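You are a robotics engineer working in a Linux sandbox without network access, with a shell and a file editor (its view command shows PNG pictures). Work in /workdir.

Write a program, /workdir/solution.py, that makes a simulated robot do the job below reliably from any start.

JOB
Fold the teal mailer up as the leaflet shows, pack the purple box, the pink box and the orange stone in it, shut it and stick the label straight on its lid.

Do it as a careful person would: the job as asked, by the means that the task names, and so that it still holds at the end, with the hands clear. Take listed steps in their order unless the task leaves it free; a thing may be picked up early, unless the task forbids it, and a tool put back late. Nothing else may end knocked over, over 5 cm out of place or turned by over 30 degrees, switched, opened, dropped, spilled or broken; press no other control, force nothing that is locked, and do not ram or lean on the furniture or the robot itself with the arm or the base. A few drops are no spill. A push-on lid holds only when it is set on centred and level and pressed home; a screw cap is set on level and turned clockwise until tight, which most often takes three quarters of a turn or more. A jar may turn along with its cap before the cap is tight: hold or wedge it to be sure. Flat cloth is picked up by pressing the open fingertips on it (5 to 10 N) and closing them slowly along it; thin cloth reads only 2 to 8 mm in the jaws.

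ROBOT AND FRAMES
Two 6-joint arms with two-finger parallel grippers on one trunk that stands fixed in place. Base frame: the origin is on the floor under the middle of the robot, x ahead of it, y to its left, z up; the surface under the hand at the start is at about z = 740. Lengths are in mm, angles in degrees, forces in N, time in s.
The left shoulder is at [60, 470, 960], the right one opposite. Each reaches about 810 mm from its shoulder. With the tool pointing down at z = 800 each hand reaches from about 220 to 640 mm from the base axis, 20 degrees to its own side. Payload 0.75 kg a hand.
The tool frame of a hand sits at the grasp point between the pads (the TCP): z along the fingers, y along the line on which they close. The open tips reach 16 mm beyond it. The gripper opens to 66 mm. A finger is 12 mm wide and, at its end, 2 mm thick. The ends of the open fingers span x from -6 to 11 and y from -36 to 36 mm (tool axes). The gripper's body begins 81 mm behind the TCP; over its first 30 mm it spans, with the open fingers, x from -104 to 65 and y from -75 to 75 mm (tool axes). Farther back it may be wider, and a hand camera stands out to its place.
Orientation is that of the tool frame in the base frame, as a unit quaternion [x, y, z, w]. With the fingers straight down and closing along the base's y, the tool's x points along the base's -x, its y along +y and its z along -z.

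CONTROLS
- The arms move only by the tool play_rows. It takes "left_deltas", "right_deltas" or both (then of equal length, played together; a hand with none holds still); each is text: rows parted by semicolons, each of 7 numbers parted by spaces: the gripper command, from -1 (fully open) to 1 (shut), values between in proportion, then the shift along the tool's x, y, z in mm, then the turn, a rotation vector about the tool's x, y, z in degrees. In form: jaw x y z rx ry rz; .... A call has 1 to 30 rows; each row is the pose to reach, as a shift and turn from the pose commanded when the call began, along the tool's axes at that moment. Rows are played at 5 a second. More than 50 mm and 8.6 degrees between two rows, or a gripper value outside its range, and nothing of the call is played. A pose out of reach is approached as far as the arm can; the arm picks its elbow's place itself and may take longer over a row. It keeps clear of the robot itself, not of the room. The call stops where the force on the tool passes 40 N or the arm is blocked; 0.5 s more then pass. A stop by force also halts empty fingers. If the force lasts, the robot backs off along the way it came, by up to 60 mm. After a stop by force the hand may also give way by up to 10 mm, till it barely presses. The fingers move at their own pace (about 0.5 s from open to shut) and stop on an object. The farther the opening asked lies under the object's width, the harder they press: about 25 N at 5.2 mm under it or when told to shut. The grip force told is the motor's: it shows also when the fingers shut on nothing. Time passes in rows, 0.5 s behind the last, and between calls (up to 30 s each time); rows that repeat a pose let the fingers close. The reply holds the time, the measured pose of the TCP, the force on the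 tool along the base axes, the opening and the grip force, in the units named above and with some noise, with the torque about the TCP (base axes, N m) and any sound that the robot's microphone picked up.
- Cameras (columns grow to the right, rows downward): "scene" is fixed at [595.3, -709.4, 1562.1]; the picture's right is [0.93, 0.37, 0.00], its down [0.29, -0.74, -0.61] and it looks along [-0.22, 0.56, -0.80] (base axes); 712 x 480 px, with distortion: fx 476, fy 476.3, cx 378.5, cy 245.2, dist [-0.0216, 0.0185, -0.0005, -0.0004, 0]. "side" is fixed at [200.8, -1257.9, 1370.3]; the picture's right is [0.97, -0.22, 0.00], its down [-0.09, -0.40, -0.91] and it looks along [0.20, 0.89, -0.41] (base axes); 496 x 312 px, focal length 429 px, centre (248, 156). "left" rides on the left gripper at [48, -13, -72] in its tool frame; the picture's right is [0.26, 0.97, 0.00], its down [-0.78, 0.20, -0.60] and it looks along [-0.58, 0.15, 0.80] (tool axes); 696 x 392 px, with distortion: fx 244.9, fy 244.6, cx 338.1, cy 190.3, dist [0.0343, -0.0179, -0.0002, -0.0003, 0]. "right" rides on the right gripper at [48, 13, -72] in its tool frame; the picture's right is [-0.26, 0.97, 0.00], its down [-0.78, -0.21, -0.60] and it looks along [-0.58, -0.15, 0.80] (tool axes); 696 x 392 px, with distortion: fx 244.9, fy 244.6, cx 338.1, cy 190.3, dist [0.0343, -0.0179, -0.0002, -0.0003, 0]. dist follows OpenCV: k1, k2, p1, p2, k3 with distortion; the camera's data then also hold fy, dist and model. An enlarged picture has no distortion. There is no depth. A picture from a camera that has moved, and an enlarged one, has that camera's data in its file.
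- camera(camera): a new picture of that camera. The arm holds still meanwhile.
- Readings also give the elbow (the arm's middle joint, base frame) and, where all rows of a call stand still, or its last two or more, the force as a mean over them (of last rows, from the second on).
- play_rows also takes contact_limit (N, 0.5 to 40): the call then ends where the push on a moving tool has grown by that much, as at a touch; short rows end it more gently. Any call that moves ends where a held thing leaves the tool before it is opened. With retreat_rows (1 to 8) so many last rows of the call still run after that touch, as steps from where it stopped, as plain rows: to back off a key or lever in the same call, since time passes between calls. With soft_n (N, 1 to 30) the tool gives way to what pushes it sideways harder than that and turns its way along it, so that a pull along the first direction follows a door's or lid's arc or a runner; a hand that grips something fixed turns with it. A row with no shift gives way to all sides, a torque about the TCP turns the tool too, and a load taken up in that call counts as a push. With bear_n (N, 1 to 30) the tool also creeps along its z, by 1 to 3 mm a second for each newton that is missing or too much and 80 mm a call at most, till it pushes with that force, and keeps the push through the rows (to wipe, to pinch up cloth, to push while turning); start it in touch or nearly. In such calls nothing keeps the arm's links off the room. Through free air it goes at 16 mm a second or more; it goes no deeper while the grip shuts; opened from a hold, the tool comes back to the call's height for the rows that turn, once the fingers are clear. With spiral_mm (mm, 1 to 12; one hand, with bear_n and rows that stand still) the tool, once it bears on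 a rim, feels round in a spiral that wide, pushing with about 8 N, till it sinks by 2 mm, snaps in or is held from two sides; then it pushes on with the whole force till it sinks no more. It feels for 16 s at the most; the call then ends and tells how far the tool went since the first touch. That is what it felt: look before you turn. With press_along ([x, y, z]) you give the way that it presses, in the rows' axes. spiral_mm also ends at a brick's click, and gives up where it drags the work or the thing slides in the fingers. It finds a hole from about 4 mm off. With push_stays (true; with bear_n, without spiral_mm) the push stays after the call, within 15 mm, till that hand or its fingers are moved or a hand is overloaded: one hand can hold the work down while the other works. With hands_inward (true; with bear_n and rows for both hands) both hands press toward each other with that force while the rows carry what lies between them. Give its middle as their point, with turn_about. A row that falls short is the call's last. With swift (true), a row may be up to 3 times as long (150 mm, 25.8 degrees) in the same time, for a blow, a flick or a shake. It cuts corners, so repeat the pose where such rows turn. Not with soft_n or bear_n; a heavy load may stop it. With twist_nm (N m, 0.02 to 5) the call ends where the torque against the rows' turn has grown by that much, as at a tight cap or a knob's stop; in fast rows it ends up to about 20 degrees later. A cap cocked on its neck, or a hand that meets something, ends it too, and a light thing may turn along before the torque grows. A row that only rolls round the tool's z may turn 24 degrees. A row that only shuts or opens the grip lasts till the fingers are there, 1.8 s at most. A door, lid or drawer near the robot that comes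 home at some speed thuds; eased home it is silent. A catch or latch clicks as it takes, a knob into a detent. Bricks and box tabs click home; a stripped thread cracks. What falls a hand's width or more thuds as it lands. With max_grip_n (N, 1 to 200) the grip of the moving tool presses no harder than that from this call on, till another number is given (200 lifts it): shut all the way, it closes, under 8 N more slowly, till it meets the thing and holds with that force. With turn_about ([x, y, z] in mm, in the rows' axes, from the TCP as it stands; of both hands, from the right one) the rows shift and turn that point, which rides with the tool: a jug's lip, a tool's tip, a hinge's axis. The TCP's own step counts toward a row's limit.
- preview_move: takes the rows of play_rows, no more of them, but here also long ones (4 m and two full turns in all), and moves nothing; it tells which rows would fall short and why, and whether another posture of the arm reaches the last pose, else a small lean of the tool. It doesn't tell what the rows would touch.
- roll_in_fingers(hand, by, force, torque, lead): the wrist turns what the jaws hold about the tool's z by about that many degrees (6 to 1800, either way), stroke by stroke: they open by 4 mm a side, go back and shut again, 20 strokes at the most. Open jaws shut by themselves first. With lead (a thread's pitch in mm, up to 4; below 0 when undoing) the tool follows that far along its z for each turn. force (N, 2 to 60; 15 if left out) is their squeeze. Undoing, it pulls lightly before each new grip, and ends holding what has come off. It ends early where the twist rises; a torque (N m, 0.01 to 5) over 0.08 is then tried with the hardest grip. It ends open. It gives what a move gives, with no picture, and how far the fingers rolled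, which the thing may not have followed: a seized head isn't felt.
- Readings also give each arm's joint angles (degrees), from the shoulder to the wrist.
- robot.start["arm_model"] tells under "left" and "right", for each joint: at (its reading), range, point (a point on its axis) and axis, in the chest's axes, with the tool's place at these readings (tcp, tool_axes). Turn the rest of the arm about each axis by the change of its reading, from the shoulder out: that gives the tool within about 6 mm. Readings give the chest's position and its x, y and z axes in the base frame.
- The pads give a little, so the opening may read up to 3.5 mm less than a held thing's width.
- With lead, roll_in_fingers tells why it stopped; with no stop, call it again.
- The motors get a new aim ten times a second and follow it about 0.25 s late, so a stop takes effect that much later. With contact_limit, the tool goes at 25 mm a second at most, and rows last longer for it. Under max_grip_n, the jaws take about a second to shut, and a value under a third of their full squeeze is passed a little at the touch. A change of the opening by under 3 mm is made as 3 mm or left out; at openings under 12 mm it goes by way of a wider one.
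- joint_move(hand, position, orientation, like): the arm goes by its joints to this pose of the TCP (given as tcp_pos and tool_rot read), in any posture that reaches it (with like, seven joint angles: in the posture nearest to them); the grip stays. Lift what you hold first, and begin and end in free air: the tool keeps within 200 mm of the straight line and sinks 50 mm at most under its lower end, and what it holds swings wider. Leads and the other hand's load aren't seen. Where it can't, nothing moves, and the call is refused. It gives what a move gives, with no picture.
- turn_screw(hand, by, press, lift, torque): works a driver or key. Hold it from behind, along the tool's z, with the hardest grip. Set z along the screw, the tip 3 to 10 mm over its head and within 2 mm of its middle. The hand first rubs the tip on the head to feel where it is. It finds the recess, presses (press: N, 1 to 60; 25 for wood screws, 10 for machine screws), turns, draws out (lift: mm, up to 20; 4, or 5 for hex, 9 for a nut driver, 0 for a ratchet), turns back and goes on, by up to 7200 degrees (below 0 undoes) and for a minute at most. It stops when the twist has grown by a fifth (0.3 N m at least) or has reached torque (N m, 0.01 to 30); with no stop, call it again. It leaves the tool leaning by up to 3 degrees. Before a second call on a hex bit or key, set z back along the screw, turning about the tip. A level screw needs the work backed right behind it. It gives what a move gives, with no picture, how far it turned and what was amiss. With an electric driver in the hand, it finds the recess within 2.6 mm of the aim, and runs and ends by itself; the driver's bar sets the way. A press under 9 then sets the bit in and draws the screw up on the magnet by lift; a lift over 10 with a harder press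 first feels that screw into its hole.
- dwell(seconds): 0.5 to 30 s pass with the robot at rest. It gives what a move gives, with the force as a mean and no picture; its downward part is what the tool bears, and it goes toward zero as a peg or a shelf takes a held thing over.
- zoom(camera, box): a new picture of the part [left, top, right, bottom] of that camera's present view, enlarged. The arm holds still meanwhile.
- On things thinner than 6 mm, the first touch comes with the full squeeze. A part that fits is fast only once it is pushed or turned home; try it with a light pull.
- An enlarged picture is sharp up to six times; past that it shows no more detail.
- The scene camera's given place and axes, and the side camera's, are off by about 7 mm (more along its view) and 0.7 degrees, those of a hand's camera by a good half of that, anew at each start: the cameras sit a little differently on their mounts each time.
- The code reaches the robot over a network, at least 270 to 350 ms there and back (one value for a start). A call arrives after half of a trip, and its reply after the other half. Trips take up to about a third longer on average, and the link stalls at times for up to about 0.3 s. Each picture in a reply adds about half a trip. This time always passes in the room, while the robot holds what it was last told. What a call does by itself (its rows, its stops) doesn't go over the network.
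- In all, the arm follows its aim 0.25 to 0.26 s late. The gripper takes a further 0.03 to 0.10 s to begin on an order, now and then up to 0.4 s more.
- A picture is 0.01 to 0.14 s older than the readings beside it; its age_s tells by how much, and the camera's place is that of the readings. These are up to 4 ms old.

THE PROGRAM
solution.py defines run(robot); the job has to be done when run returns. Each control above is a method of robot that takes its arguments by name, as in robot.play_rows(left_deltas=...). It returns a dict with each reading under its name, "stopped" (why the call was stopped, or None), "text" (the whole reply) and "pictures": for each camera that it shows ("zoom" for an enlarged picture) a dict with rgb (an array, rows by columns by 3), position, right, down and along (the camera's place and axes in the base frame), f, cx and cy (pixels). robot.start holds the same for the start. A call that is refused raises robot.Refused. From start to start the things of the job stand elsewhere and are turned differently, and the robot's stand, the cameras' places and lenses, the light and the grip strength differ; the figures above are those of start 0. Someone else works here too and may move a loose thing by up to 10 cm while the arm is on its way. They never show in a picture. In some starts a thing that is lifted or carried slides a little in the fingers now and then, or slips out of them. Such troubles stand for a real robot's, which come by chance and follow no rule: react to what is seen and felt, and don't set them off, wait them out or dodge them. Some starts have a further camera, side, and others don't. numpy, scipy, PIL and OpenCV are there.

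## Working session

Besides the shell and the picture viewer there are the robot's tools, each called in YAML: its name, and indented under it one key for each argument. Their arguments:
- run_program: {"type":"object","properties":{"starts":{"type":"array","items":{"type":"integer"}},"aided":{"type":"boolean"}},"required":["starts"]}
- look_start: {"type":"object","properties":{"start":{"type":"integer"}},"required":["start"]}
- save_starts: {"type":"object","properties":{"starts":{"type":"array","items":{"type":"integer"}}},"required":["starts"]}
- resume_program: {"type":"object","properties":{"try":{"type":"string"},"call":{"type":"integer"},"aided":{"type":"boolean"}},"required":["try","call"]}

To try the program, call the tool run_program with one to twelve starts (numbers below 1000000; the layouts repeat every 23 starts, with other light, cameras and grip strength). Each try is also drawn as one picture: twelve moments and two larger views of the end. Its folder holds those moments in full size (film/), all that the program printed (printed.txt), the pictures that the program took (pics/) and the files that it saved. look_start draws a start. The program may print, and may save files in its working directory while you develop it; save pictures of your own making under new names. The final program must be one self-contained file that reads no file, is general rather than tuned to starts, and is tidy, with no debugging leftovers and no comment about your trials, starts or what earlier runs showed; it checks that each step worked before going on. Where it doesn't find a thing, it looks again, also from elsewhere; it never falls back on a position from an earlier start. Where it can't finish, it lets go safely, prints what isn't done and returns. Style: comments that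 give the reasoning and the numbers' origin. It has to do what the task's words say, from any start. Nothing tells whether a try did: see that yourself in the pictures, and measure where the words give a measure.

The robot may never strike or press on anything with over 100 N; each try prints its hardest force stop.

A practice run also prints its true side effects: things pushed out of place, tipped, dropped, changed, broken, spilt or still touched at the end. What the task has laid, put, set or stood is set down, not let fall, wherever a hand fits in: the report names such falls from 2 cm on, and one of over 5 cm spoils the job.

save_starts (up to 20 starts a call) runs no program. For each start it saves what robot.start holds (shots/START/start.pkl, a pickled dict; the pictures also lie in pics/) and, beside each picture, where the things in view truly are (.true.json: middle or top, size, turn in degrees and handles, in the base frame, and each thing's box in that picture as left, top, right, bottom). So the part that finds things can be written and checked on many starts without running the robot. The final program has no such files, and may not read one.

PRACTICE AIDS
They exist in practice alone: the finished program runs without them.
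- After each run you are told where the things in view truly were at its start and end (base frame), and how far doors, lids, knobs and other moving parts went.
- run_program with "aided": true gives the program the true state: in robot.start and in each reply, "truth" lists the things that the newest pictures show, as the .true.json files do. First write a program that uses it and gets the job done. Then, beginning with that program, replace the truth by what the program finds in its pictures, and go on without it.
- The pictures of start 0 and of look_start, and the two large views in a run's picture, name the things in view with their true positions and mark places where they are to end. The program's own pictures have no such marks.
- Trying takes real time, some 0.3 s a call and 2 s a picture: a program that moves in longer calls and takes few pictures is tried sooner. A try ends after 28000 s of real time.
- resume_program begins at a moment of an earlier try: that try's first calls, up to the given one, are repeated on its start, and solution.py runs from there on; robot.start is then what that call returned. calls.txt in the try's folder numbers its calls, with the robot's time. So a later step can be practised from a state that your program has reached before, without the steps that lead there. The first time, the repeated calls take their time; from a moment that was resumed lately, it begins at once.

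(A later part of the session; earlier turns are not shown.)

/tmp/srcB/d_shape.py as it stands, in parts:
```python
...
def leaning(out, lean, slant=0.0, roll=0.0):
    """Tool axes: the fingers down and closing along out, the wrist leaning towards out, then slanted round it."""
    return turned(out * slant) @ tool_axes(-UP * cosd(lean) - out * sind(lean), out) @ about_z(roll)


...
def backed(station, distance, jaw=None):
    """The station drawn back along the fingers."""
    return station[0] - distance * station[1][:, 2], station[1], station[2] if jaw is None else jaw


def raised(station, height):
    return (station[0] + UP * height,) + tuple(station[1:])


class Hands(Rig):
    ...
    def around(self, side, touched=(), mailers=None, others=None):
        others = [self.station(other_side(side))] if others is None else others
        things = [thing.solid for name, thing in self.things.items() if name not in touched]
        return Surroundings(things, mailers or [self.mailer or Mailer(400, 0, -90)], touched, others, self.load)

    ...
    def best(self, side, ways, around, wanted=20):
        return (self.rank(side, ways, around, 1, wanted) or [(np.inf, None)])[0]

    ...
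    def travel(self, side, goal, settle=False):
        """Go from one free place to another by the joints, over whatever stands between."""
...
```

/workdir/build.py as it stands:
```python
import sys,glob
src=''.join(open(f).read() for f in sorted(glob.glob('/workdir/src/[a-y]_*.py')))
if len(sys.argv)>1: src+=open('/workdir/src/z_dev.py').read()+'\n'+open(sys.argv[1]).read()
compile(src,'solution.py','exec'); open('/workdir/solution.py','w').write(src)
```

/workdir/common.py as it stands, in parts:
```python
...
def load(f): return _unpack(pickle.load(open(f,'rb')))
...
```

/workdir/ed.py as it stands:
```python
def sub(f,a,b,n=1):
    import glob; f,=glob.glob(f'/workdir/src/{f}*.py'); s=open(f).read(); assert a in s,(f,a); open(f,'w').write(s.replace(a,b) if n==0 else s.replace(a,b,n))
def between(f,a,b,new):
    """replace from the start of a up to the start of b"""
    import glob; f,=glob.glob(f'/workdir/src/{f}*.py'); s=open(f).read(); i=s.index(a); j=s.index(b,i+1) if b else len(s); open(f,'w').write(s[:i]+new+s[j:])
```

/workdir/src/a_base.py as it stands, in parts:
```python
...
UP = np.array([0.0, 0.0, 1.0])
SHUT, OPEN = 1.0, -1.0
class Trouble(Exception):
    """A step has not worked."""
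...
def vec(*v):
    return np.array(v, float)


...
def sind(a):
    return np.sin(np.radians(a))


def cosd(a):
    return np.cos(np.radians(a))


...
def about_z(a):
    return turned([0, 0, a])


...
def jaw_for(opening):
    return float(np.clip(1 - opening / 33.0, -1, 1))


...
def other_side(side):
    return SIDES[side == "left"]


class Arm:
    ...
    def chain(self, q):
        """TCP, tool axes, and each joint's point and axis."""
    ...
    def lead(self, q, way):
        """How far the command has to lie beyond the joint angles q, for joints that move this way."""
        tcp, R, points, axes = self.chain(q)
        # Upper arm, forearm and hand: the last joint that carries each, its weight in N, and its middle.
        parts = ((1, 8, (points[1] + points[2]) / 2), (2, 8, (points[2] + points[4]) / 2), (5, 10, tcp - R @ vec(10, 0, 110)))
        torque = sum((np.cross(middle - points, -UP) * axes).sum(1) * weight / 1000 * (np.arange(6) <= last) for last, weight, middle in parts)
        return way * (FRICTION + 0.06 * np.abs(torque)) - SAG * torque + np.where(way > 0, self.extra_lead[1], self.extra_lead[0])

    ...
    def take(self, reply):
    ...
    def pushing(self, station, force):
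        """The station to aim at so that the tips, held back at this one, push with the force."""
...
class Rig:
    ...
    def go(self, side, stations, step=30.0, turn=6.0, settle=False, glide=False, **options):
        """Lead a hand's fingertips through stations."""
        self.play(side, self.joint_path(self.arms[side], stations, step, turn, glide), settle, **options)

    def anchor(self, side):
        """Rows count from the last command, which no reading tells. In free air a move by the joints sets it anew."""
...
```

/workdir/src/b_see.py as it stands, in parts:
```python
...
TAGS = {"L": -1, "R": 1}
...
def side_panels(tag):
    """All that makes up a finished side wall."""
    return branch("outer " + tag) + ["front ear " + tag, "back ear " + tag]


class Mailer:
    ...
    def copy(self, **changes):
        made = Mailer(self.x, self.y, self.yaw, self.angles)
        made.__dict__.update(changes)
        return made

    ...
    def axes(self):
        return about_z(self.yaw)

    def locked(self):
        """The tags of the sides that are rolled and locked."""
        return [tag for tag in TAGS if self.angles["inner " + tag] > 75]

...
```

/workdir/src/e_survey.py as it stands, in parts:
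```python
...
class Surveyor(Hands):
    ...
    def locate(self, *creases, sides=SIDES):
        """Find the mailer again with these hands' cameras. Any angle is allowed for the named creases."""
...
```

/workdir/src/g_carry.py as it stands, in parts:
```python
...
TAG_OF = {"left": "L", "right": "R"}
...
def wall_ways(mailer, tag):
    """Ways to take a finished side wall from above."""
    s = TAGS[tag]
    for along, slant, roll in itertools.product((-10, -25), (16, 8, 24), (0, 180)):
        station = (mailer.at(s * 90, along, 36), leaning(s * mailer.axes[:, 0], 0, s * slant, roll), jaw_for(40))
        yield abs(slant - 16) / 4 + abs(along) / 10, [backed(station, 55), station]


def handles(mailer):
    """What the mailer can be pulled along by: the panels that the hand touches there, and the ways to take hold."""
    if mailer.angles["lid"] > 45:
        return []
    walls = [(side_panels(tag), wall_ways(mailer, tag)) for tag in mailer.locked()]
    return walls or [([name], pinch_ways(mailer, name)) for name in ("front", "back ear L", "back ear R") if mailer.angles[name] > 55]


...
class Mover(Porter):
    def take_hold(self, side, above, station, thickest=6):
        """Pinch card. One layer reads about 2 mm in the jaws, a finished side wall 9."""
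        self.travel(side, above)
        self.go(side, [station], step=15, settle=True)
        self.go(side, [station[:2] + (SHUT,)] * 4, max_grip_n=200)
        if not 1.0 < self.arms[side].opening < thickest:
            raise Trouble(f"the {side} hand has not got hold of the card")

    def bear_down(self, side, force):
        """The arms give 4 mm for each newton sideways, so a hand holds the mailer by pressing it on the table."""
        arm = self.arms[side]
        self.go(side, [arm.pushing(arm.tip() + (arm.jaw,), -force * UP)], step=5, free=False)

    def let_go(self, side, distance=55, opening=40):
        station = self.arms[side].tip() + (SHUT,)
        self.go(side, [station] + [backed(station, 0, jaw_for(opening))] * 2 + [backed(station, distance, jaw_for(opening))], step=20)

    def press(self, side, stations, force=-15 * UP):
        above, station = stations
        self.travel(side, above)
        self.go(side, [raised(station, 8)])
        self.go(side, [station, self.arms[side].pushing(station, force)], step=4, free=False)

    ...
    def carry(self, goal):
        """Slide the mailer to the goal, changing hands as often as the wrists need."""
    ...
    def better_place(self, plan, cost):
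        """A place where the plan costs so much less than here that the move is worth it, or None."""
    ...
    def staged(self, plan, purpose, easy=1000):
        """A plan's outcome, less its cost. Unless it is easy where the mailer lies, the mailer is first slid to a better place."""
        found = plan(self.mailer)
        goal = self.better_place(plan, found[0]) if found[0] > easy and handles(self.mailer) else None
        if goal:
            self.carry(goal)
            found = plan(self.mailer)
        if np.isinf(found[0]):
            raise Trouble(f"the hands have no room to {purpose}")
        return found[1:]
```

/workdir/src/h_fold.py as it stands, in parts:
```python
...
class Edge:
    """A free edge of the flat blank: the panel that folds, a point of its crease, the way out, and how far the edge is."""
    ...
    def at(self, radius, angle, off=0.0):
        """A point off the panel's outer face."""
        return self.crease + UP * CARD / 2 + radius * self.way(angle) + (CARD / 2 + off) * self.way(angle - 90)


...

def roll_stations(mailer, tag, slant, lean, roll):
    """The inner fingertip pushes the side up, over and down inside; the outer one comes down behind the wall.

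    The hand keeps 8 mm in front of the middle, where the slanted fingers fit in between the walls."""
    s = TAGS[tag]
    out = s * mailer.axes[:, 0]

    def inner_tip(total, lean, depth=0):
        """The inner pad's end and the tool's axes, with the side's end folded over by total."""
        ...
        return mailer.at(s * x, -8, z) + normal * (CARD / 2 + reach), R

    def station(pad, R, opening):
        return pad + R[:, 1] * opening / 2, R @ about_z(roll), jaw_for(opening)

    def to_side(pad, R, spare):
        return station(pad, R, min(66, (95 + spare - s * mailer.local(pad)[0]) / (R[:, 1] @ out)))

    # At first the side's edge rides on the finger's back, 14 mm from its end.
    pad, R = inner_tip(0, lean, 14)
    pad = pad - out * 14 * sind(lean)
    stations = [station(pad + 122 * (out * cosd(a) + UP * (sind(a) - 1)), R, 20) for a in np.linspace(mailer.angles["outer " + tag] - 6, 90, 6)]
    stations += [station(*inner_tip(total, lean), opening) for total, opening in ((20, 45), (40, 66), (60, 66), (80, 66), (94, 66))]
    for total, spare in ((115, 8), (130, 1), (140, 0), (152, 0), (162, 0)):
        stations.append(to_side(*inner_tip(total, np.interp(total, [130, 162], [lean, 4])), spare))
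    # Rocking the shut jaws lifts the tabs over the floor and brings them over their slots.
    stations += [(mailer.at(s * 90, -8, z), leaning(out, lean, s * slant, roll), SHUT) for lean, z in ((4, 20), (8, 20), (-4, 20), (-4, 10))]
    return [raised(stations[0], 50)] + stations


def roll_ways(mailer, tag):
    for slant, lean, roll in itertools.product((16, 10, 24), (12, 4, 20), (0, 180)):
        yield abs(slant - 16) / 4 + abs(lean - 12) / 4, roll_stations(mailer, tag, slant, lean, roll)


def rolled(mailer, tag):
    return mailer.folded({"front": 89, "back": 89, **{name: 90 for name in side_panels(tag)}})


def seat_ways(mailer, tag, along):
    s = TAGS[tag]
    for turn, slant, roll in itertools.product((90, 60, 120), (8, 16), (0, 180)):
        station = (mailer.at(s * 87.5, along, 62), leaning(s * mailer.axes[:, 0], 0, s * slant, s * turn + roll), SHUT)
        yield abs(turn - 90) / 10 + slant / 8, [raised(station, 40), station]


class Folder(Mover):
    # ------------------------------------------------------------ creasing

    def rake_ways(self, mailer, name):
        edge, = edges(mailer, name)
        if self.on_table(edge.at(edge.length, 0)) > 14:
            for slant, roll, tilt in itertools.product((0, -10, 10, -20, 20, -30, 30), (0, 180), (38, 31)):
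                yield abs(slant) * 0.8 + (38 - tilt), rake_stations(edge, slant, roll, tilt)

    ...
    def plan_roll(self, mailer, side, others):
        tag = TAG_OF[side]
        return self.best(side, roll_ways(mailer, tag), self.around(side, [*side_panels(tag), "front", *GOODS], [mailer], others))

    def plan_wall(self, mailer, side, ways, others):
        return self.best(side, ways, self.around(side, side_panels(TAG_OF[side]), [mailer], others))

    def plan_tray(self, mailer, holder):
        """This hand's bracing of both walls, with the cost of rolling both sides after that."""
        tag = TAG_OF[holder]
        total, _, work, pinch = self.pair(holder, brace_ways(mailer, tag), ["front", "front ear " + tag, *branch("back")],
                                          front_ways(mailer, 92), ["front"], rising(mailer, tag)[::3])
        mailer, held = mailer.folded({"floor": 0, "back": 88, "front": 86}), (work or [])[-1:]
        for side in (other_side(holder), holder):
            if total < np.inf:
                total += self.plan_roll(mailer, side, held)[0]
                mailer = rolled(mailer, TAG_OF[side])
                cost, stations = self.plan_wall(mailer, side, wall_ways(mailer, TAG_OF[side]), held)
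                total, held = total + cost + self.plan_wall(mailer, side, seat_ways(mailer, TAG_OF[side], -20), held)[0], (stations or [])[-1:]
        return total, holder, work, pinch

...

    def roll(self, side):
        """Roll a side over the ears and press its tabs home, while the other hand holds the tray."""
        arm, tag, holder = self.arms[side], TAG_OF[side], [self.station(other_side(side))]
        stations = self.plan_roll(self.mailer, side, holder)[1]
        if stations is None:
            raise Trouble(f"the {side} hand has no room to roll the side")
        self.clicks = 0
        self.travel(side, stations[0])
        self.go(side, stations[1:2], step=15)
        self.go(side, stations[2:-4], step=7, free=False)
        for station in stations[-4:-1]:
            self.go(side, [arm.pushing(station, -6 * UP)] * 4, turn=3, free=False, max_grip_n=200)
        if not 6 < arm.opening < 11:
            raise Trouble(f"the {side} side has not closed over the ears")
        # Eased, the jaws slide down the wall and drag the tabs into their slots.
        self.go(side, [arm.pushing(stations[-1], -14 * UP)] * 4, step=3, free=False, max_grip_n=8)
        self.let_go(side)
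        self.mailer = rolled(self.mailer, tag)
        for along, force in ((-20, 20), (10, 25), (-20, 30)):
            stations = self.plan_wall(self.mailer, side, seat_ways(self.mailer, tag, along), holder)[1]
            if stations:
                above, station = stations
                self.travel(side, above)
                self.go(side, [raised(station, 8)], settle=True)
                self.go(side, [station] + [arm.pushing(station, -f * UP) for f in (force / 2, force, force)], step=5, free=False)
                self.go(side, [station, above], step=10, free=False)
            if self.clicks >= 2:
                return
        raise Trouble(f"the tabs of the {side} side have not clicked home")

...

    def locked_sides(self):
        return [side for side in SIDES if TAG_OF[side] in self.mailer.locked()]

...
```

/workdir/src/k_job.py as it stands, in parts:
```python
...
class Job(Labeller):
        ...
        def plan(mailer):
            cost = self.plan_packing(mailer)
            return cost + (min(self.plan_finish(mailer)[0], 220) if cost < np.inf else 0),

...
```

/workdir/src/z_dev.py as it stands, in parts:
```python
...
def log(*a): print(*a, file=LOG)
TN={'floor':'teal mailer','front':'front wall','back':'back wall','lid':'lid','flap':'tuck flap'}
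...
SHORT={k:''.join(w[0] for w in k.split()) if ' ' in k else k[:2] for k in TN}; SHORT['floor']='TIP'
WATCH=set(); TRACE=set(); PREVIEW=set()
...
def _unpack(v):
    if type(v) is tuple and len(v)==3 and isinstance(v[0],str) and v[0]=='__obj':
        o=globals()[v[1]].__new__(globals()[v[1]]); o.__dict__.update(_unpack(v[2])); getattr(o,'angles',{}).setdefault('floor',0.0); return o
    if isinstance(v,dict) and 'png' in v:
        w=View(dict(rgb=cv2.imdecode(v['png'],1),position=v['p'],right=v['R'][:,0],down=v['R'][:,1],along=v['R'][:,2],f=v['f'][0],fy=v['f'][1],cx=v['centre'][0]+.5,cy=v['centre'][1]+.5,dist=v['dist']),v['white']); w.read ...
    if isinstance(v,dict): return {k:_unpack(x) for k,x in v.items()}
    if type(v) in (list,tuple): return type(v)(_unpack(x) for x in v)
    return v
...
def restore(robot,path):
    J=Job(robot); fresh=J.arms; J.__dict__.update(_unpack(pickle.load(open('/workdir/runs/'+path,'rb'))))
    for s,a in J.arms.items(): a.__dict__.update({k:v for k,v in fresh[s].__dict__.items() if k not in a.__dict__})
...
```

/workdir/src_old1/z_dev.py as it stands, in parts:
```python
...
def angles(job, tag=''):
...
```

View /workdir/m.png

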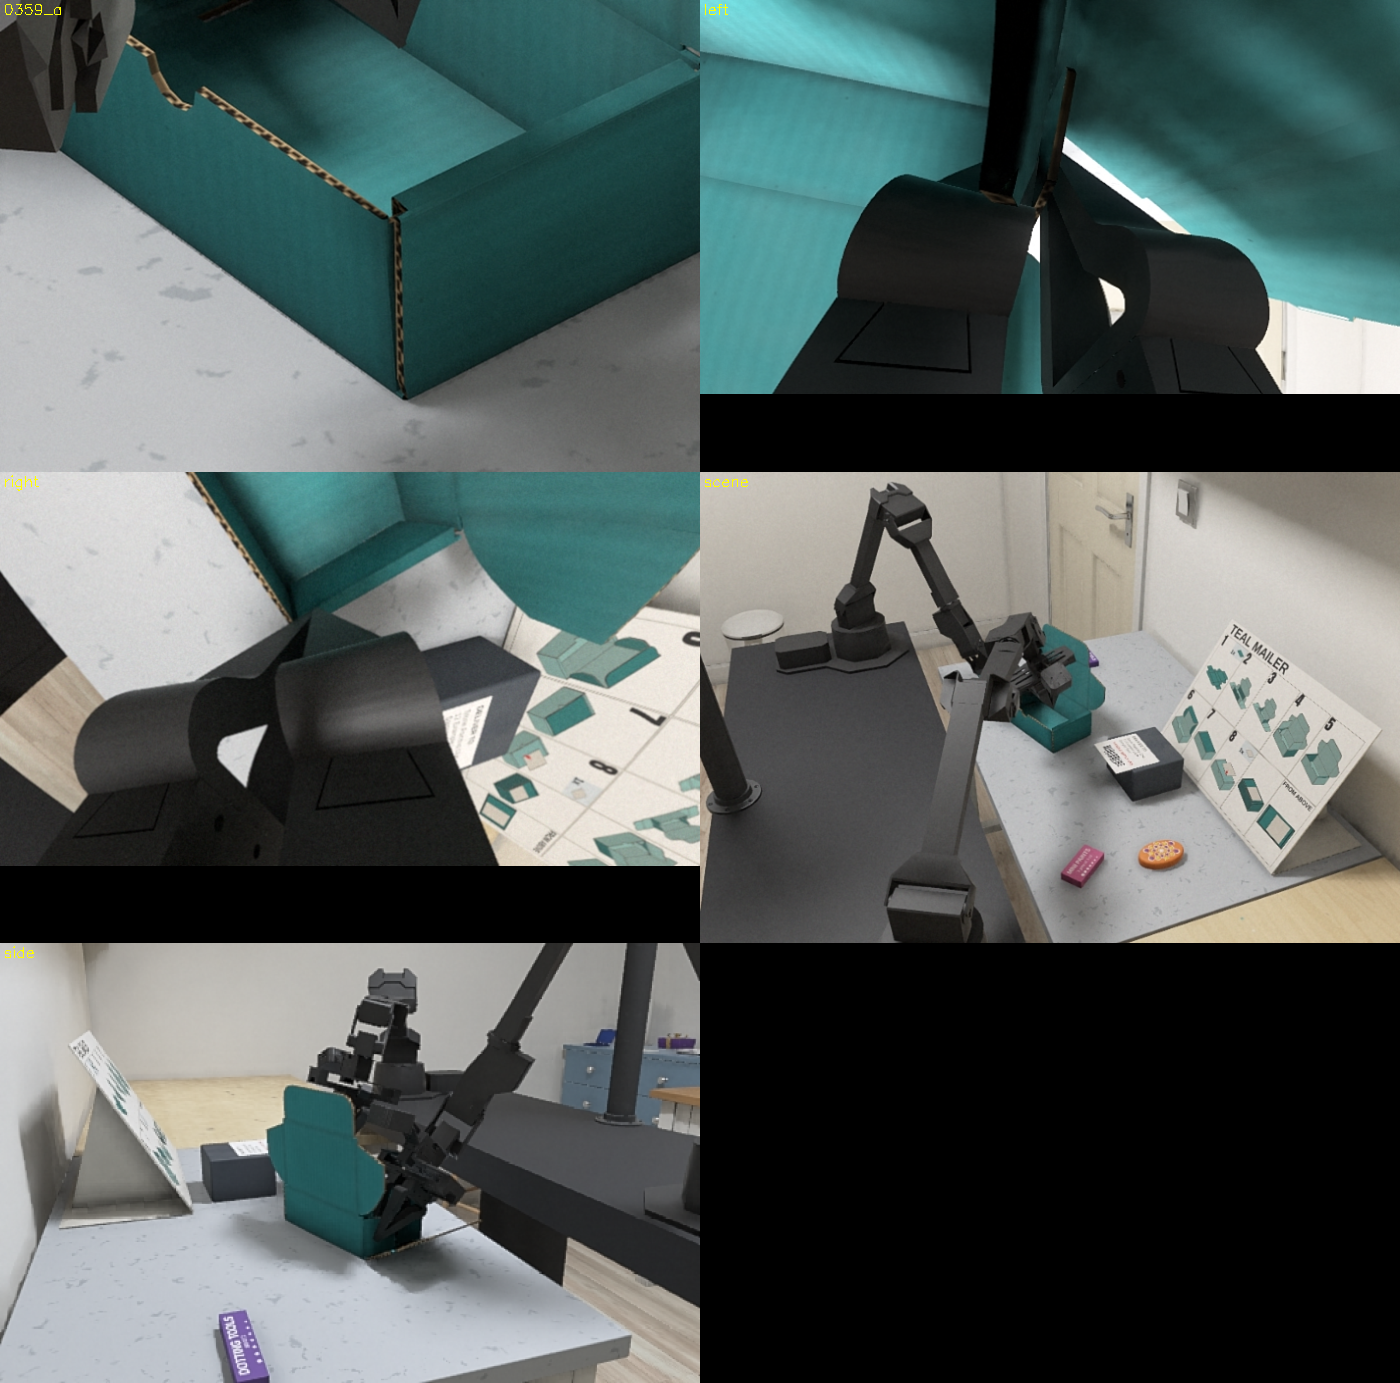

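```bash
cd /workdir; cat > /tmp/e.py <<'EOF'
from ed import *
sub('h_','''def roll_stations(mailer, tag, slant, lean, roll):''','''def rock_stations(mailer, tag, slant, roll):
    """Rocking the shut jaws on a rolled side lifts its tabs over the floor and brings them over their slots."""
    s = TAGS[tag]
    return [(mailer.at(s * 90, -8, z), leaning(s * mailer.axes[:, 0], lean, s * slant, roll), SHUT) for lean, z in ((4, 20), (8, 20), (-4, 20), (-4, 10))]


def rock_ways(mailer, tag):
    for slant, roll in itertools.product((16, 10, 24), (0, 180)):
        stations = rock_stations(mailer, tag, slant, roll)
        yield abs(slant - 16) / 4, [backed(stations[0], distance, jaw_for(50)) for distance in (70, 0)] + stations


def roll_stations(mailer, tag, slant, lean, roll):''')
between('h_',"    # At first the side's edge rides","    for total, spare in ((115, 8)",'''    angles = np.linspace(mailer.angles["outer " + tag] - 6, 90, 6)
    if mailer.angles["top " + tag] + mailer.angles["inner " + tag] < 60:
        # At first the side's edge rides on the finger's back, 14 mm from its end.
        pad, R = inner_tip(0, lean, 14)
        pad = pad - out * 14 * sind(lean)
        stations = [station(pad + 122 * (out * cosd(a) + UP * (sind(a) - 1)), R, 20) for a in angles]
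        stations += [station(*inner_tip(total, lean), opening) for total, opening in ((20, 45), (40, 66), (60, 66), (80, 66), (94, 66))]
    else:
        # A side that was rolled before stays curled. The outer finger raises it, while the inner one passes over the curl.
        edge, R = Edge(mailer, "outer " + tag, -8), leaning(out, 32, s * slant)
        stations = [station(edge.at(46, a, off) - R[:, 1] * 66, R, 66) for a, off in [(angles[0], 22), *itertools.product(angles, [2])]]
''')
between('h_',"    # Rocking the shut jaws lifts","def roll_ways",'''    return [raised(stations[0], 50)] + stations + rock_stations(mailer, tag, slant, roll)


''')
between('h_',"    def plan_wall(self","    def plan_tray",'''    def plan_wall(self, mailer, side, ways, others):
        return self.best(side, ways(mailer, TAG_OF[side]), self.around(side, side_panels(TAG_OF[side]), [mailer], others))

''')
sub('h_','self.plan_wall(mailer, side, wall_ways(mailer, TAG_OF[side]), held)','self.plan_wall(mailer, side, wall_ways, held)')
sub('h_','self.plan_wall(mailer, side, seat_ways(mailer, TAG_OF[side], -20), held)','self.plan_wall(mailer, side, seat_ways, held)')
between('h_','def seat_ways','class Folder','''def seat_ways(mailer, tag):
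    s = TAGS[tag]
    for along, turn, slant, roll in itertools.product((-10, -20), (90, 60, 120), (8, 16), (0, 180)):
        station = (mailer.at(s * 87.5, along, 62), leaning(s * mailer.axes[:, 0], 0, s * slant, s * turn + roll), SHUT)
        yield abs(turn - 90) / 10 + slant / 8 + abs(along) / 10, [raised(station, 40), station]


''')
between('h_',"    def roll(self, side):","    def locked_sides",'''    def on_wall(self, side, ways):
        """Stations on this hand's side wall, while the other hand stays where it is."""
        return self.plan_wall(self.mailer, side, ways, [self.station(other_side(side))])[1]

    def latch(self, side, stations):
        arm = self.arms[side]
        for station in stations[:-1]:
            self.go(side, [arm.pushing(station, -6 * UP)] * 4, turn=3, free=False, max_grip_n=200)
        if not 6 < arm.opening < 11:
            raise Trouble(f"the {side} side has not closed over the ears")
        # Eased, the jaws slide down the wall and drag the tabs into their slots.
        self.go(side, [arm.pushing(stations[-1], -14 * UP)] * 4, step=3, free=False, max_grip_n=8)
        self.let_go(side)

    def roll(self, side):
        """Roll a side over the ears and press its tabs home, while the other hand holds the tray."""
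        stations = self.plan_roll(self.mailer, side, [self.station(other_side(side))])[1]
        self.clicks = 0
        for _ in range(4):
            if stations is None:
                raise Trouble(f"the {side} hand has no room to roll the side")
            self.travel(side, stations[0])
            self.go(side, stations[1:2], step=15)
            self.go(side, stations[2:-4], step=7, free=False)
            self.latch(side, stations[-4:])
            self.mailer = rolled(self.mailer, TAG_OF[side])
            self.locate(sides=[side])        # the tray may have twisted round the other hand
            seat = self.on_wall(side, seat_ways)
            if seat:
                self.press(side, seat, -20 * UP)
                self.go(side, seat[::-1], step=10, free=False)
            if self.clicks >= 2:
                return
            stations = self.on_wall(side, rock_ways)
        raise Trouble(f"the tabs of the {side} side have not clicked home")

    def hold_wall(self, side):
        stations = self.on_wall(side, wall_ways)
        if stations is None:
            raise Trouble(f"the {side} hand has no room to hold the tray")
        self.take_hold(side, *stations, 12)
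        self.bear_down(side, 10)

''')
sub('b_see','''if self.angles["inner " + tag] > 75]''','''if min(self.angles["outer " + tag], self.angles["inner " + tag]) > 75]''')
between('g_','''        found = plan(self.mailer)
        goal = self.better_place''','''        if np.isinf(found[0]):
            raise Trouble(f"the hands have no room to {purpose}")''','''        found = plan(self.mailer)
        for _ in range(2):       # it may arrive so far off that the plan is still poor
            goal = self.better_place(plan, found[0]) if found[0] > easy and handles(self.mailer) else None
            if not goal:
                break
            self.carry(goal)
            found = plan(self.mailer)
''')
EOF
PYTHONPATH=. python3 /tmp/e.py; grep -n "def send" -A6 src/a_base.py | head -3; cat > x.py <<'EOF'
def run(robot):
    global JOB
    J=JOB=self=restore(robot,'127_start63/ck_10.pkl')
    J.mailer=rolled(_unpack(pickle.load(open('/workdir/runs/127_start63/v/0337_loc.pkl','rb')))['after'],'R')
    for s,a in J.arms.items():
        a.take(robot.start); a.q_aim=a.q.copy(); a.jaw=SHUT
    a=J.arms['right']; a.q_command=a.q+a.lead(a.q,np.zeros(6)); a.command=a.chain(a.q_command)[:2]; J.anchor('right')
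    J.n=354; WATCH.update(['roll','latch','press'])
    try:
        J.locate(sides=['right'])
        J.plan_roll=lambda *a: (0,J.on_wall('right',rock_ways))
        J.roll('right')
    except Trouble as e: log('TROUBLE',e)
EOF
python3 build.py x.py
```

```text
330:    def send(self, arm, commands, options):
331-        """Play rows of (aim, command, jaw), 30 at a call."""
332-        other = self.arms[other_side(arm.side)]
```

resume_program:
  try: "127_start63"
  call: 353
  aided: true

```text
start 63: the program ran to its end; ended at 992 s after 3 calls; force stops 0; side effects: parcel left back ear is still touched; picture: runs/130_start63/film.png
truly, at the start (base frame, mm): teal mailer middle [343.0, 92.0, 741.0], turned -68.0 degrees; purple box middle [541.0, 377.0, 748.0], turned -80.0 degrees; teal mailer inside top [347.0, 94.0, 743.0], turned -68.0 degrees; pink box middle [330.0, -287.0, 748.0], turned 38.0 degrees; orange stone middle [330.0, -158.0, 749.0], turned 5.0 degrees; label middle [493.0, -103.0, 815.0], turned -88.0 degrees; teal mailer right front ear middle [313.0, -43.0, 741.0], turned to -0.0 degrees (shut 90.0, open 0.0); teal mailer right inner wall middle [415.0, -80.0, 741.0], turned to 0.0 degrees (shut 90.0, open 0.0); teal mailer right wall top middle [403.0, -51.0, 741.0], turned to 0.0 degrees (shut 90.0, open 0.0); teal mailer right outer wall middle [390.0, -21.0, 741.0], turned to -0.0 degrees (shut 90.0, open 0.0); teal mailer left outer wall middle [297.0, 205.0, 741.0], turned to -0.0 degrees (shut 90.0, open 0.0); teal mailer front wall middle [268.0, 61.0, 741.0], turned to -0.0 degrees (shut 90.0, open 0.0); teal mailer back wall middle [419.0, 123.0, 741.0], turned to -0.0 degrees (shut 90.0, open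 0.0); label feeder middle [530.0, -102.0, 777.0], turned -88.0 degrees; teal mailer left front ear middle [226.0, 166.0, 741.0], turned to -0.0 degrees (shut 90.0, open 0.0); teal mailer left back ear middle [374.0, 227.0, 741.0], turned to 0.0 degrees (shut 90.0, open 0.0)
truly, at the end (base frame, mm): teal mailer middle [410.0, 144.0, 741.0], turned -70.0 degrees; purple box middle [613.0, 410.0, 748.0], turned -90.0 degrees; teal mailer inside top [414.0, 146.0, 743.0], turned -70.0 degrees; pink box middle [330.0, -287.0, 748.0], turned 38.0 degrees; orange stone middle [466.0, -311.0, 749.0], turned -90.0 degrees; label middle [493.0, -103.0, 815.0], turned -88.0 degrees; teal mailer left back ear middle [408.0, 243.0, 770.0], turned to 81.5 degrees (shut 90.0, open 0.0); teal mailer left outer wall middle [370.0, 256.0, 756.0], turned to 29.9 degrees (shut 90.0, open 0.0); teal mailer left front ear middle [350.0, 219.0, 770.0], turned to 88.9 degrees (shut 90.0, open 0.0); teal mailer left wall top middle [360.0, 283.0, 772.0], turned to 1.0 degrees (shut 90.0, open 0.0); teal mailer left lid wing middle [428.0, 261.0, 851.0], turned to 1.2 degrees (shut 90.0, open 0.0); teal mailer left inner wall middle [351.0, 308.0, 789.0], turned to 1.1 degrees (shut 90.0, open 0.0); teal mailer back wall middle [460.0, 163.0, 771.0], turned to 87.6 degrees (shut 90.0, open 0.0); teal mailer lid middle [464.0, 164.0, 850.0], turned to 0.0 degrees (shut 90.0, open 0.0); teal mailer front wall middle [359.0, 126.0, 770.0], turned to 87.1 degrees (shut 90.0, open 0.0); teal mailer tuck flap middle [467.0, 165.0, 927.0], turned to 0.1 degrees (shut 90.0, open 0.0)
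truly, parts that move: teal mailer right front ear turns from 90 (shut) to 0 (open) degrees: -0 at the start, -0 to 89.4 on the way, 89.4 at the end; teal mailer right inner wall turns from 90 (shut) to 0 (open) degrees: 0 at the start, 0 to 97.9 on the way, 97.9 at the end; teal mailer right wall top turns from 90 (shut) to 0 (open) degrees: 0 at the start, 0 to 81.3 on the way, 81.3 at the end; teal mailer right outer wall turns from 90 (shut) to 0 (open) degrees: -0 at the start, -0 to 89.6 on the way, 89.6 at the end; teal mailer left outer wall turns from 90 (shut) to 0 (open) degrees: -0 at the start, -0 to 29.9 on the way, 29.9 at the end; teal mailer front wall turns from 90 (shut) to 0 (open) degrees: -0 at the start, -0 to 87.1 on the way, 87.1 at the end; teal mailer back wall turns from 90 (shut) to 0 (open) degrees: -0 at the start, -0 to 87.6 on the way, 87.6 at the end; teal mailer left front ear turns from 90 (shut) to 0 (open) degrees: -0 at the start, -0 to 88.9 on the way, 88.9 at the end
```

```bash
cd /workdir; W=170 ./L 6 300 | sed 's/feL[0-9]* beL[0-9]* oL[0-9]* //' | head -70
```

```text
/workdir/runs/130_start63
    356 loc (405,141,-71) d18 e(-4.6,-3.4,-1.4) 265:0.73 fr89/87 ba89/88 beL87/82 oL27/30 beR90 oR90 tR90 iR90
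TROUBLE the right hand has no room to roll the side
```

```bash
cd /workdir; cat > /tmp/e.py <<'EOF'
from ed import *
between('h_',"    def latch(self, side, stations):","    def hold_wall",'''    def latch(self, side, stations):
        """Lead the fingers round a side, and rock its tabs into their slots."""
        arm = self.arms[side]
        self.travel(side, stations[0])
        self.go(side, stations[1:2], step=15)
        self.go(side, stations[2:-4], step=7, free=False)
        for station in stations[-4:-1]:
            self.go(side, [arm.pushing(station, -6 * UP)] * 4, turn=3, free=False, max_grip_n=200)
        if not 6 < arm.opening < 11:
            raise Trouble(f"the {side} side has not closed over the ears")
        # Eased, the jaws slide down the wall and drag the tabs along.
        self.go(side, [arm.pushing(stations[-1], -14 * UP)] * 4, step=3, free=False, max_grip_n=8)
        self.let_go(side)

    def roll(self, side):
        """Roll a side over the ears and press its tabs home, while the other hand holds the tray."""
        stations = self.plan_roll(self.mailer, side, [self.station(other_side(side))])[1]
        if stations is None:
            raise Trouble(f"the {side} hand has no room to roll the side")
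        self.clicks = 0
        for _ in range(5):
            if stations:
                self.latch(side, stations)
            self.mailer = rolled(self.mailer, TAG_OF[side])
            self.locate(sides=[side])        # the tray may have twisted round the other hand
            seat = self.on_wall(side, seat_ways)
            if seat:
                self.press(side, seat, -20 * UP)
                self.go(side, seat[::-1], step=10, free=False)
            if self.clicks >= 2:
                return
            stations = self.on_wall(side, rock_ways)
        raise Trouble(f"the tabs of the {side} side have not clicked home")

''')
sub('h_','''    for slant, roll in itertools.product((16, 10, 24), (0, 180)):
        stations = rock''','''    for slant, roll in itertools.product((16, 10, 24, 4, 30), (0, 180)):
        stations = rock''')
EOF
PYTHONPATH=. python3 /tmp/e.py; sed -i "s/J.plan_roll=lambda.*/J.plan_roll=lambda *a: (0,J.on_wall('right',rock_ways) or []); log(bool(J.plan_roll()[1]))/" x.py; python3 build.py x.py
```

```text
(no output)
```

resume_program:
  try: "127_start63"
  call: 353
  aided: true

```text
start 63: the program ran to its end; ended at 1090 s after 48 calls; force stops 0; side effects: parcel left back ear is still touched; picture: runs/131_start63/film.png
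truly, at the start (base frame, mm): teal mailer middle [343.0, 92.0, 741.0], turned -68.0 degrees; purple box middle [541.0, 377.0, 748.0], turned -80.0 degrees; teal mailer inside top [347.0, 94.0, 743.0], turned -68.0 degrees; pink box middle [330.0, -287.0, 748.0], turned 38.0 degrees; orange stone middle [330.0, -158.0, 749.0], turned 5.0 degrees; label middle [493.0, -103.0, 815.0], turned -88.0 degrees; teal mailer right front ear middle [313.0, -43.0, 741.0], turned to -0.0 degrees (shut 90.0, open 0.0); teal mailer right inner wall middle [415.0, -80.0, 741.0], turned to 0.0 degrees (shut 90.0, open 0.0); teal mailer right wall top middle [403.0, -51.0, 741.0], turned to 0.0 degrees (shut 90.0, open 0.0); teal mailer right outer wall middle [390.0, -21.0, 741.0], turned to -0.0 degrees (shut 90.0, open 0.0); teal mailer left outer wall middle [297.0, 205.0, 741.0], turned to -0.0 degrees (shut 90.0, open 0.0); teal mailer front wall middle [268.0, 61.0, 741.0], turned to -0.0 degrees (shut 90.0, open 0.0); teal mailer back wall middle [419.0, 123.0, 741.0], turned to -0.0 degrees (shut 90.0, open 0.0); label feeder middle [530.0, -102.0, 777.0], turned -88.0 degrees; teal mailer left front ear middle [226.0, 166.0, 741.0], turned to -0.0 degrees (shut 90.0, open 0.0); teal mailer left back ear middle [374.0, 227.0, 741.0], turned to 0.0 degrees (shut 90.0, open 0.0)
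truly, at the end (base frame, mm): teal mailer middle [408.0, 145.0, 741.0], turned -71.0 degrees; purple box middle [613.0, 410.0, 748.0], turned -90.0 degrees; teal mailer inside top [412.0, 146.0, 743.0], turned -71.0 degrees; pink box middle [330.0, -287.0, 748.0], turned 38.0 degrees; orange stone middle [466.0, -311.0, 749.0], turned -90.0 degrees; label middle [493.0, -103.0, 815.0], turned -88.0 degrees; teal mailer left back ear middle [407.0, 243.0, 770.0], turned to 82.2 degrees (shut 90.0, open 0.0); teal mailer left outer wall middle [370.0, 257.0, 756.0], turned to 29.9 degrees (shut 90.0, open 0.0); teal mailer left front ear middle [350.0, 220.0, 770.0], turned to 88.9 degrees (shut 90.0, open 0.0); teal mailer left wall top middle [361.0, 283.0, 772.0], turned to 1.0 degrees (shut 90.0, open 0.0); teal mailer right wall top middle [437.0, 59.0, 799.0], turned to 92.0 degrees (shut 90.0, open 0.0); teal mailer left lid wing middle [429.0, 261.0, 851.0], turned to 1.2 degrees (shut 90.0, open 0.0); teal mailer right lid wing middle [495.0, 65.0, 851.0], turned to 0.5 degrees (shut 90.0, open 0.0); teal mailer left inner wall middle [352.0, 309.0, 789.0], turned to 1.1 degrees (shut 90.0, open 0.0); teal mailer right front ear middle [408.0, 49.0, 770.0], turned to 89.4 degrees (shut 90.0, open 0.0); teal mailer right inner wall middle [436.0, 63.0, 771.0], turned to 87.3 degrees (shut 90.0, open 0.0)
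truly, parts that move: teal mailer right front ear turns from 90 (shut) to 0 (open) degrees: -0 at the start, -0 to 89.4 on the way, 89.4 at the end; teal mailer right inner wall turns from 90 (shut) to 0 (open) degrees: 0 at the start, 0 to 97.9 on the way, 87.3 at the end; teal mailer right wall top turns from 90 (shut) to 0 (open) degrees: 0 at the start, 0 to 92.1 on the way, 92 at the end; teal mailer right outer wall turns from 90 (shut) to 0 (open) degrees: -0 at the start, -0 to 89.6 on the way, 89.5 at the end; teal mailer left outer wall turns from 90 (shut) to 0 (open) degrees: -0 at the start, -0 to 29.9 on the way, 29.9 at the end; teal mailer front wall turns from 90 (shut) to 0 (open) degrees: -0 at the start, -0 to 87.3 on the way, 87.3 at the end; teal mailer back wall turns from 90 (shut) to 0 (open) degrees: -0 at the start, -0 to 87.6 on the way, 87.6 at the end; teal mailer left front ear turns from 90 (shut) to 0 (open) degrees: -0 at the start, -0 to 88.9 on the way, 88.9 at the end
```

```bash
cd /workdir; W=170 ./L 6 300 | sed 's/feL[0-9]* beL[0-9]* oL[0-9]* //' | head -50
```

```text
/workdir/runs/131_start63
    356 loc (405,141,-71) d18 e(-4.5,-3.4,-1.5) 263:0.72 fr89/87 ba89/88 beL87/82 oL27/30 beR90 oR90 tR90 iR90
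False
    358 loc (405,141,-71) d1 e(-5.3,-4.4,-1.4) 268:0.69 beL87/82 oL26/30
    360 press3 r A [ 89.1 -19.3  68.6] B [ 89.1 -19.3  68.6] lag [ 1.6  0.8 -1.4] F [-1.  2.  1.] o 0.0 0.1
         tray[-3.  6.  2.]1.4 feR89 beR89 oR90 tR81 iR98
    362 press4 r A [ 88.6 -21.1  61. ] B [ 88.6 -21.1  61. ] lag [-5.5 18.8 39.5] F [-3.  5. 26.] o 0.0 0.0
         tray[-3.  6.  2.]1.4 feR89 beR89 oR90 tR91 iR89
    364 roll14 r A [ 87.4 -20.2  99.9] B [ 87.4 -20.2  99.9] lag [-0.1 -0.2 -2.1] F [-1.  1. -3.] o 0.0 0.0
         tray[-3.  6.  1.]1.4 feR89 tR90 iR89
    367 loc (405,142,-72) d1 e(-4.6,-3.5,-1.5) 263:0.67 beL87/82 oL25/30
    369 press3 r A [ 88.8 -20.7  69.1] B [ 88.8 -20.7  69.1] lag [ 1.3 -0.7 -0.9] F [-0.  1.  2.] o 0.0 0.0
         tray[-2.  5.  1.]1.5 feR89 beR89 oR90 tR90 iR89
    371 press4 r A [ 88.  -20.5  61. ] B [ 88.  -20.5  61. ] lag [-6.  19.3 39.6] F [-4.  6. 25.] o 0.0 0.1
         tray[-2.  5.  2.]1.5 feR89 beR89 oR90 tR92 iR89
    373 roll14 r A [ 88.6 -20.6 100.6] B [ 88.6 -20.6 100.6] lag [ 1.1 -0.6 -1.4] F [-2.  2. -2.] o 0.0 0.1
         tray[-2.  5.  1.]0.5 feR89 tR92 iR88
    376 loc (405,141,-72) d1 e(-4.2,-3.7,-0.7) 269:0.64 beL87/82 oL24/30
    378 press3 r A [ 88.3 -19.7  70.2] B [ 88.3 -19.7  70.2] lag [0.8 0.3 0.2] F [ 1. -1.  1.] o 0.0 0.0
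         tray[-2.  5.  1.]0.7 feR89 beR89 oR90 tR92 iR88
    380 press4 r A [ 87.6 -20.4  60.8] B [ 87.6 -20.4  60.8] lag [-6.5 19.5 39.3] F [-4.  6. 25.] o 0.0 0.1
         tray[-2.  5.  2.]0.7 feR89 beR89 oR90 tR92 iR88
    382 roll14 r A [ 87.6 -20.  101. ] B [ 87.6 -20.  101. ] lag [ 0.1 -0.  -0.9] F [-1.  1. -3.] o 0.0 0.0
         tray[-2.  5.  2.]0.7 feR89 tR92 iR88
    385 loc (405,142,-72) d0 e(-4.2,-3.5,-0.7) 268:0.69 beL87/82 oL24/30
    387 press3 r A [ 87.  -19.7  69.7] B [ 87.  -19.7  69.7] lag [-0.5  0.4 -0.3] F [-0.  0.  2.] o 0.0 0.1
         tray[-2.  5.  1.]0.7 feR89 beR89 oR90 tR92 iR88
    389 press4 r A [ 86.8 -20.5  61. ] B [ 86.8 -20.5  61. ] lag [-7.3 19.4 39.6] F [ 3. -0. 22.] o 0.0 0.0
         tray[-2.  5.  2.]0.7 feR89 beR89 oR90 tR92 iR88
    391 roll14 r A [ 87.5 -20.1 100.8] B [ 87.5 -20.1 100.8] lag [ 0.  -0.1 -1.2] F [-1.  2. -4.] o 0.0 0.0
         tray[-1.  5.  2.]0.7 feR89 tR92 iR88
    394 loc (404,141,-72) d1 e(-5.1,-3.7,-1.0) 264:0.68 beL87/82 oL24/30
    396 press3 r A [ 87.2 -21.4  70.8] B [ 87.2 -21.4  70.8] lag [-0.3 -1.4  0.8] F [-1.  1.  1.] o 0.0 22.7
         tray[-2.  6.  1.]1.0 feR89 beR89 oR90 tR92 iR88
    398 press4 r A [ 86.6 -21.2  61.2] B [ 86.6 -21.2  61.2] lag [-7.6 18.6 39.6] F [ 1.  2. 25.] o 0.0 22.3
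         tray[-2.  6.  2.]1.0 feR89 beR89 oR90 tR92 iR88
    400 roll14 r A [ 87.9 -20.8 100.8] B [ 87.9 -20.8 100.8] lag [ 0.4 -0.8 -1.2] F [-1.  2. -3.] o 0.0 22.3
         tray[-2.  5.  2.]1.0 feR89 tR92 iR87
TROUBLE the tabs of the right side have not clicked home
```

```bash
cd /workdir; tail -3 runs/131_start63/calls.txt; sed -n '338,356p' runs/127_start63/calls.txt | tr '\n' ';'; ls runs/127_start63; cat > x.py <<'EOF'
def run(robot):
    def show(tag):
        r=robot.camera(camera='scene'); T={t['name'].replace('teal mailer ',''):t for t in r['truth']}
        print(tag,*[f"{SHORT[k]}{T[v].get('now',0):.1f}" for k,v in TN.items() if v in T])
    show('a')
    r=robot.play_rows(left_deltas='; '.join(['0 0 0 0 0 0 0']*4+['0 0 0 -30 0 0 0','0 0 0 -60 0 0 0','0 0 0 -90 0 0 0'])); print(r['text'][:200],r.get('heard'))
    robot.dwell(seconds=3); show('b')
EOF
python3 build.py x.py
```

```text
399 1086.7 s zoom
400 1089.5 s play_rows
401 1089.8 s zoom
338 942.0 s play_rows;339 943.7 s play_rows;340 950.6 s play_rows;341 953.5 s play_rows;342 955.2 s play_rows;343 957.1 s play_rows;344 959.4 s play_rows;345 961.5 s play_rows;346 964.0 s play_rows;347 971.2 s play_rows;348 974.2 s play_rows;349 975.5 s play_rows;350 976.7 s play_rows;351 980.2 s play_rows;352 982.9 s play_rows;353 984.4 s play_rows;354 985.6 s play_rows;355 989.9 s play_rows;356 991.0 s joint_move;calls.txt
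ck_0.pkl
ck_1.pkl
ck_10.pkl
ck_2.pkl
ck_3.pkl
ck_4.pkl
ck_5.pkl
ck_6.pkl
ck_7.pkl
ck_8.pkl
ck_9.pkl
ck_b.pkl
ck_r.pkl
film
film.png
log.txt
pics
plays.pkl
printed.txt
s
solution.py
v
```

resume_program:
  try: "131_start63"
  call: 401
  aided: true

```text
start 63: the program ran to its end; ended at 1098 s after 4 calls; force stops 0; side effects: none; picture: runs/132_start63/film.png
truly, at the start (base frame, mm): teal mailer middle [343.0, 92.0, 741.0], turned -68.0 degrees; purple box middle [541.0, 377.0, 748.0], turned -80.0 degrees; teal mailer inside top [347.0, 94.0, 743.0], turned -68.0 degrees; pink box middle [330.0, -287.0, 748.0], turned 38.0 degrees; orange stone middle [330.0, -158.0, 749.0], turned 5.0 degrees; label middle [493.0, -103.0, 815.0], turned -88.0 degrees; teal mailer right front ear middle [313.0, -43.0, 741.0], turned to -0.0 degrees (shut 90.0, open 0.0); teal mailer right inner wall middle [415.0, -80.0, 741.0], turned to 0.0 degrees (shut 90.0, open 0.0); teal mailer right wall top middle [403.0, -51.0, 741.0], turned to 0.0 degrees (shut 90.0, open 0.0); teal mailer right outer wall middle [390.0, -21.0, 741.0], turned to -0.0 degrees (shut 90.0, open 0.0); teal mailer left outer wall middle [297.0, 205.0, 741.0], turned to -0.0 degrees (shut 90.0, open 0.0); teal mailer front wall middle [268.0, 61.0, 741.0], turned to -0.0 degrees (shut 90.0, open 0.0); teal mailer back wall middle [419.0, 123.0, 741.0], turned to -0.0 degrees (shut 90.0, open 0.0); label feeder middle [530.0, -102.0, 777.0], turned -88.0 degrees; teal mailer left front ear middle [226.0, 166.0, 741.0], turned to -0.0 degrees (shut 90.0, open 0.0); teal mailer left back ear middle [374.0, 227.0, 741.0], turned to 0.0 degrees (shut 90.0, open 0.0)
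truly, at the end (base frame, mm): teal mailer middle [408.0, 145.0, 741.0], turned -71.0 degrees; purple box middle [613.0, 410.0, 748.0], turned -90.0 degrees; teal mailer inside top [412.0, 146.0, 743.0], turned -71.0 degrees; pink box middle [330.0, -287.0, 748.0], turned 38.0 degrees; orange stone middle [466.0, -311.0, 749.0], turned -90.0 degrees; label middle [493.0, -103.0, 815.0], turned -88.0 degrees; teal mailer right wall top middle [438.0, 59.0, 799.0], turned to 92.0 degrees (shut 90.0, open 0.0); teal mailer left front ear middle [350.0, 220.0, 770.0], turned to 88.9 degrees (shut 90.0, open 0.0); teal mailer right lid wing middle [495.0, 66.0, 851.0], turned to 0.5 degrees (shut 90.0, open 0.0); teal mailer left wall top middle [361.0, 283.0, 772.0], turned to 1.0 degrees (shut 90.0, open 0.0); teal mailer left inner wall middle [352.0, 309.0, 789.0], turned to 1.1 degrees (shut 90.0, open 0.0); teal mailer left lid wing middle [429.0, 261.0, 851.0], turned to 1.2 degrees (shut 90.0, open 0.0); teal mailer left outer wall middle [370.0, 257.0, 756.0], turned to 29.9 degrees (shut 90.0, open 0.0); teal mailer right front ear middle [408.0, 49.0, 770.0], turned to 89.4 degrees (shut 90.0, open 0.0); teal mailer right inner wall middle [436.0, 63.0, 771.0], turned to 87.3 degrees (shut 90.0, open 0.0); teal mailer right outer wall middle [439.0, 56.0, 771.0], turned to 89.5 degrees (shut 90.0, open 0.0)
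truly, parts that move: teal mailer right front ear turns from 90 (shut) to 0 (open) degrees: -0 at the start, -0 to 89.4 on the way, 89.4 at the end; teal mailer right inner wall turns from 90 (shut) to 0 (open) degrees: 0 at the start, 0 to 97.9 on the way, 87.3 at the end; teal mailer right wall top turns from 90 (shut) to 0 (open) degrees: 0 at the start, 0 to 92.1 on the way, 92 at the end; teal mailer right outer wall turns from 90 (shut) to 0 (open) degrees: -0 at the start, -0 to 89.6 on the way, 89.5 at the end; teal mailer left outer wall turns from 90 (shut) to 0 (open) degrees: -0 at the start, -0 to 29.9 on the way, 29.9 at the end; teal mailer front wall turns from 90 (shut) to 0 (open) degrees: -0 at the start, -0 to 87.3 on the way, 87.3 at the end; teal mailer back wall turns from 90 (shut) to 0 (open) degrees: -0 at the start, -0 to 87.6 on the way, 87.6 at the end; teal mailer left front ear turns from 90 (shut) to 0 (open) degrees: -0 at the start, -0 to 88.9 on the way, 88.9 at the end
a TIP0.0 feL88.9 beL82.2 oL29.9 tL1.0 iL1.1 wL1.2 feR89.4 tR92.0 iR87.3 wR0.5
t: 1093.0
left_tcp_pos: [338.3, 218.3, 839.7]
left_tool_rot: [-0.064, 0.929, 0.016, 0.364]
left_ft_force: [1.7, -3.0, -3.2]
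left_wrist_torque: [-0.07, 0.03, -0.1]
left_opening: 32.8
left_gripper_force None
b TIP0.0 feL88.9 oL29.9 tL1.0 iL1.1 wL1.2 feR89.4 oR89.5 tR92.0 iR87.3 wR0.5
```

```bash
cd /workdir; cat > x.py <<'EOF'
def run(robot):
    def show(tag,r0):
        T={}
        for c in ('scene','side','right'):
            r=robot.camera(camera=c); T.update({t['name'].replace('teal mailer ',''):t for t in r['truth']})
        print(tag,r0.get('heard'),*[f"{SHORT[k]}{T[v].get('now',0):.1f}" for k,v in TN.items() if v in T and k[-1]!='L'])
    show('a',{})
    X=about_z(-71)[:,0]
    def mv(side,shift,turn,jaw=1,n=4):
        R=Rotation.from_quat(robot.start[side+'_tool_rot']).as_matrix()
        return robot.play_rows(**{side+'_deltas':'; '.join(' '.join(f'{v:.2f}' for v in np.r_[jaw,R.T@shift*min(1,(k+1)/n),R.T@turn*min(1,(k+1)/n)]) for k in range(n+2))})
    show('press',mv('right',vec(0,0,-70),vec(0,0,0),n=10))
    for k in range(3): show('turn',mv('left',vec(0,0,-1.5),X*2.5))
    show('up',mv('right',vec(0,0,70),vec(0,0,0),n=10))
    for k in range(3): show('back',mv('left',vec(0,0,1.5),X*-3.5))
EOF
python3 build.py x.py
```

```text
(no output)
```

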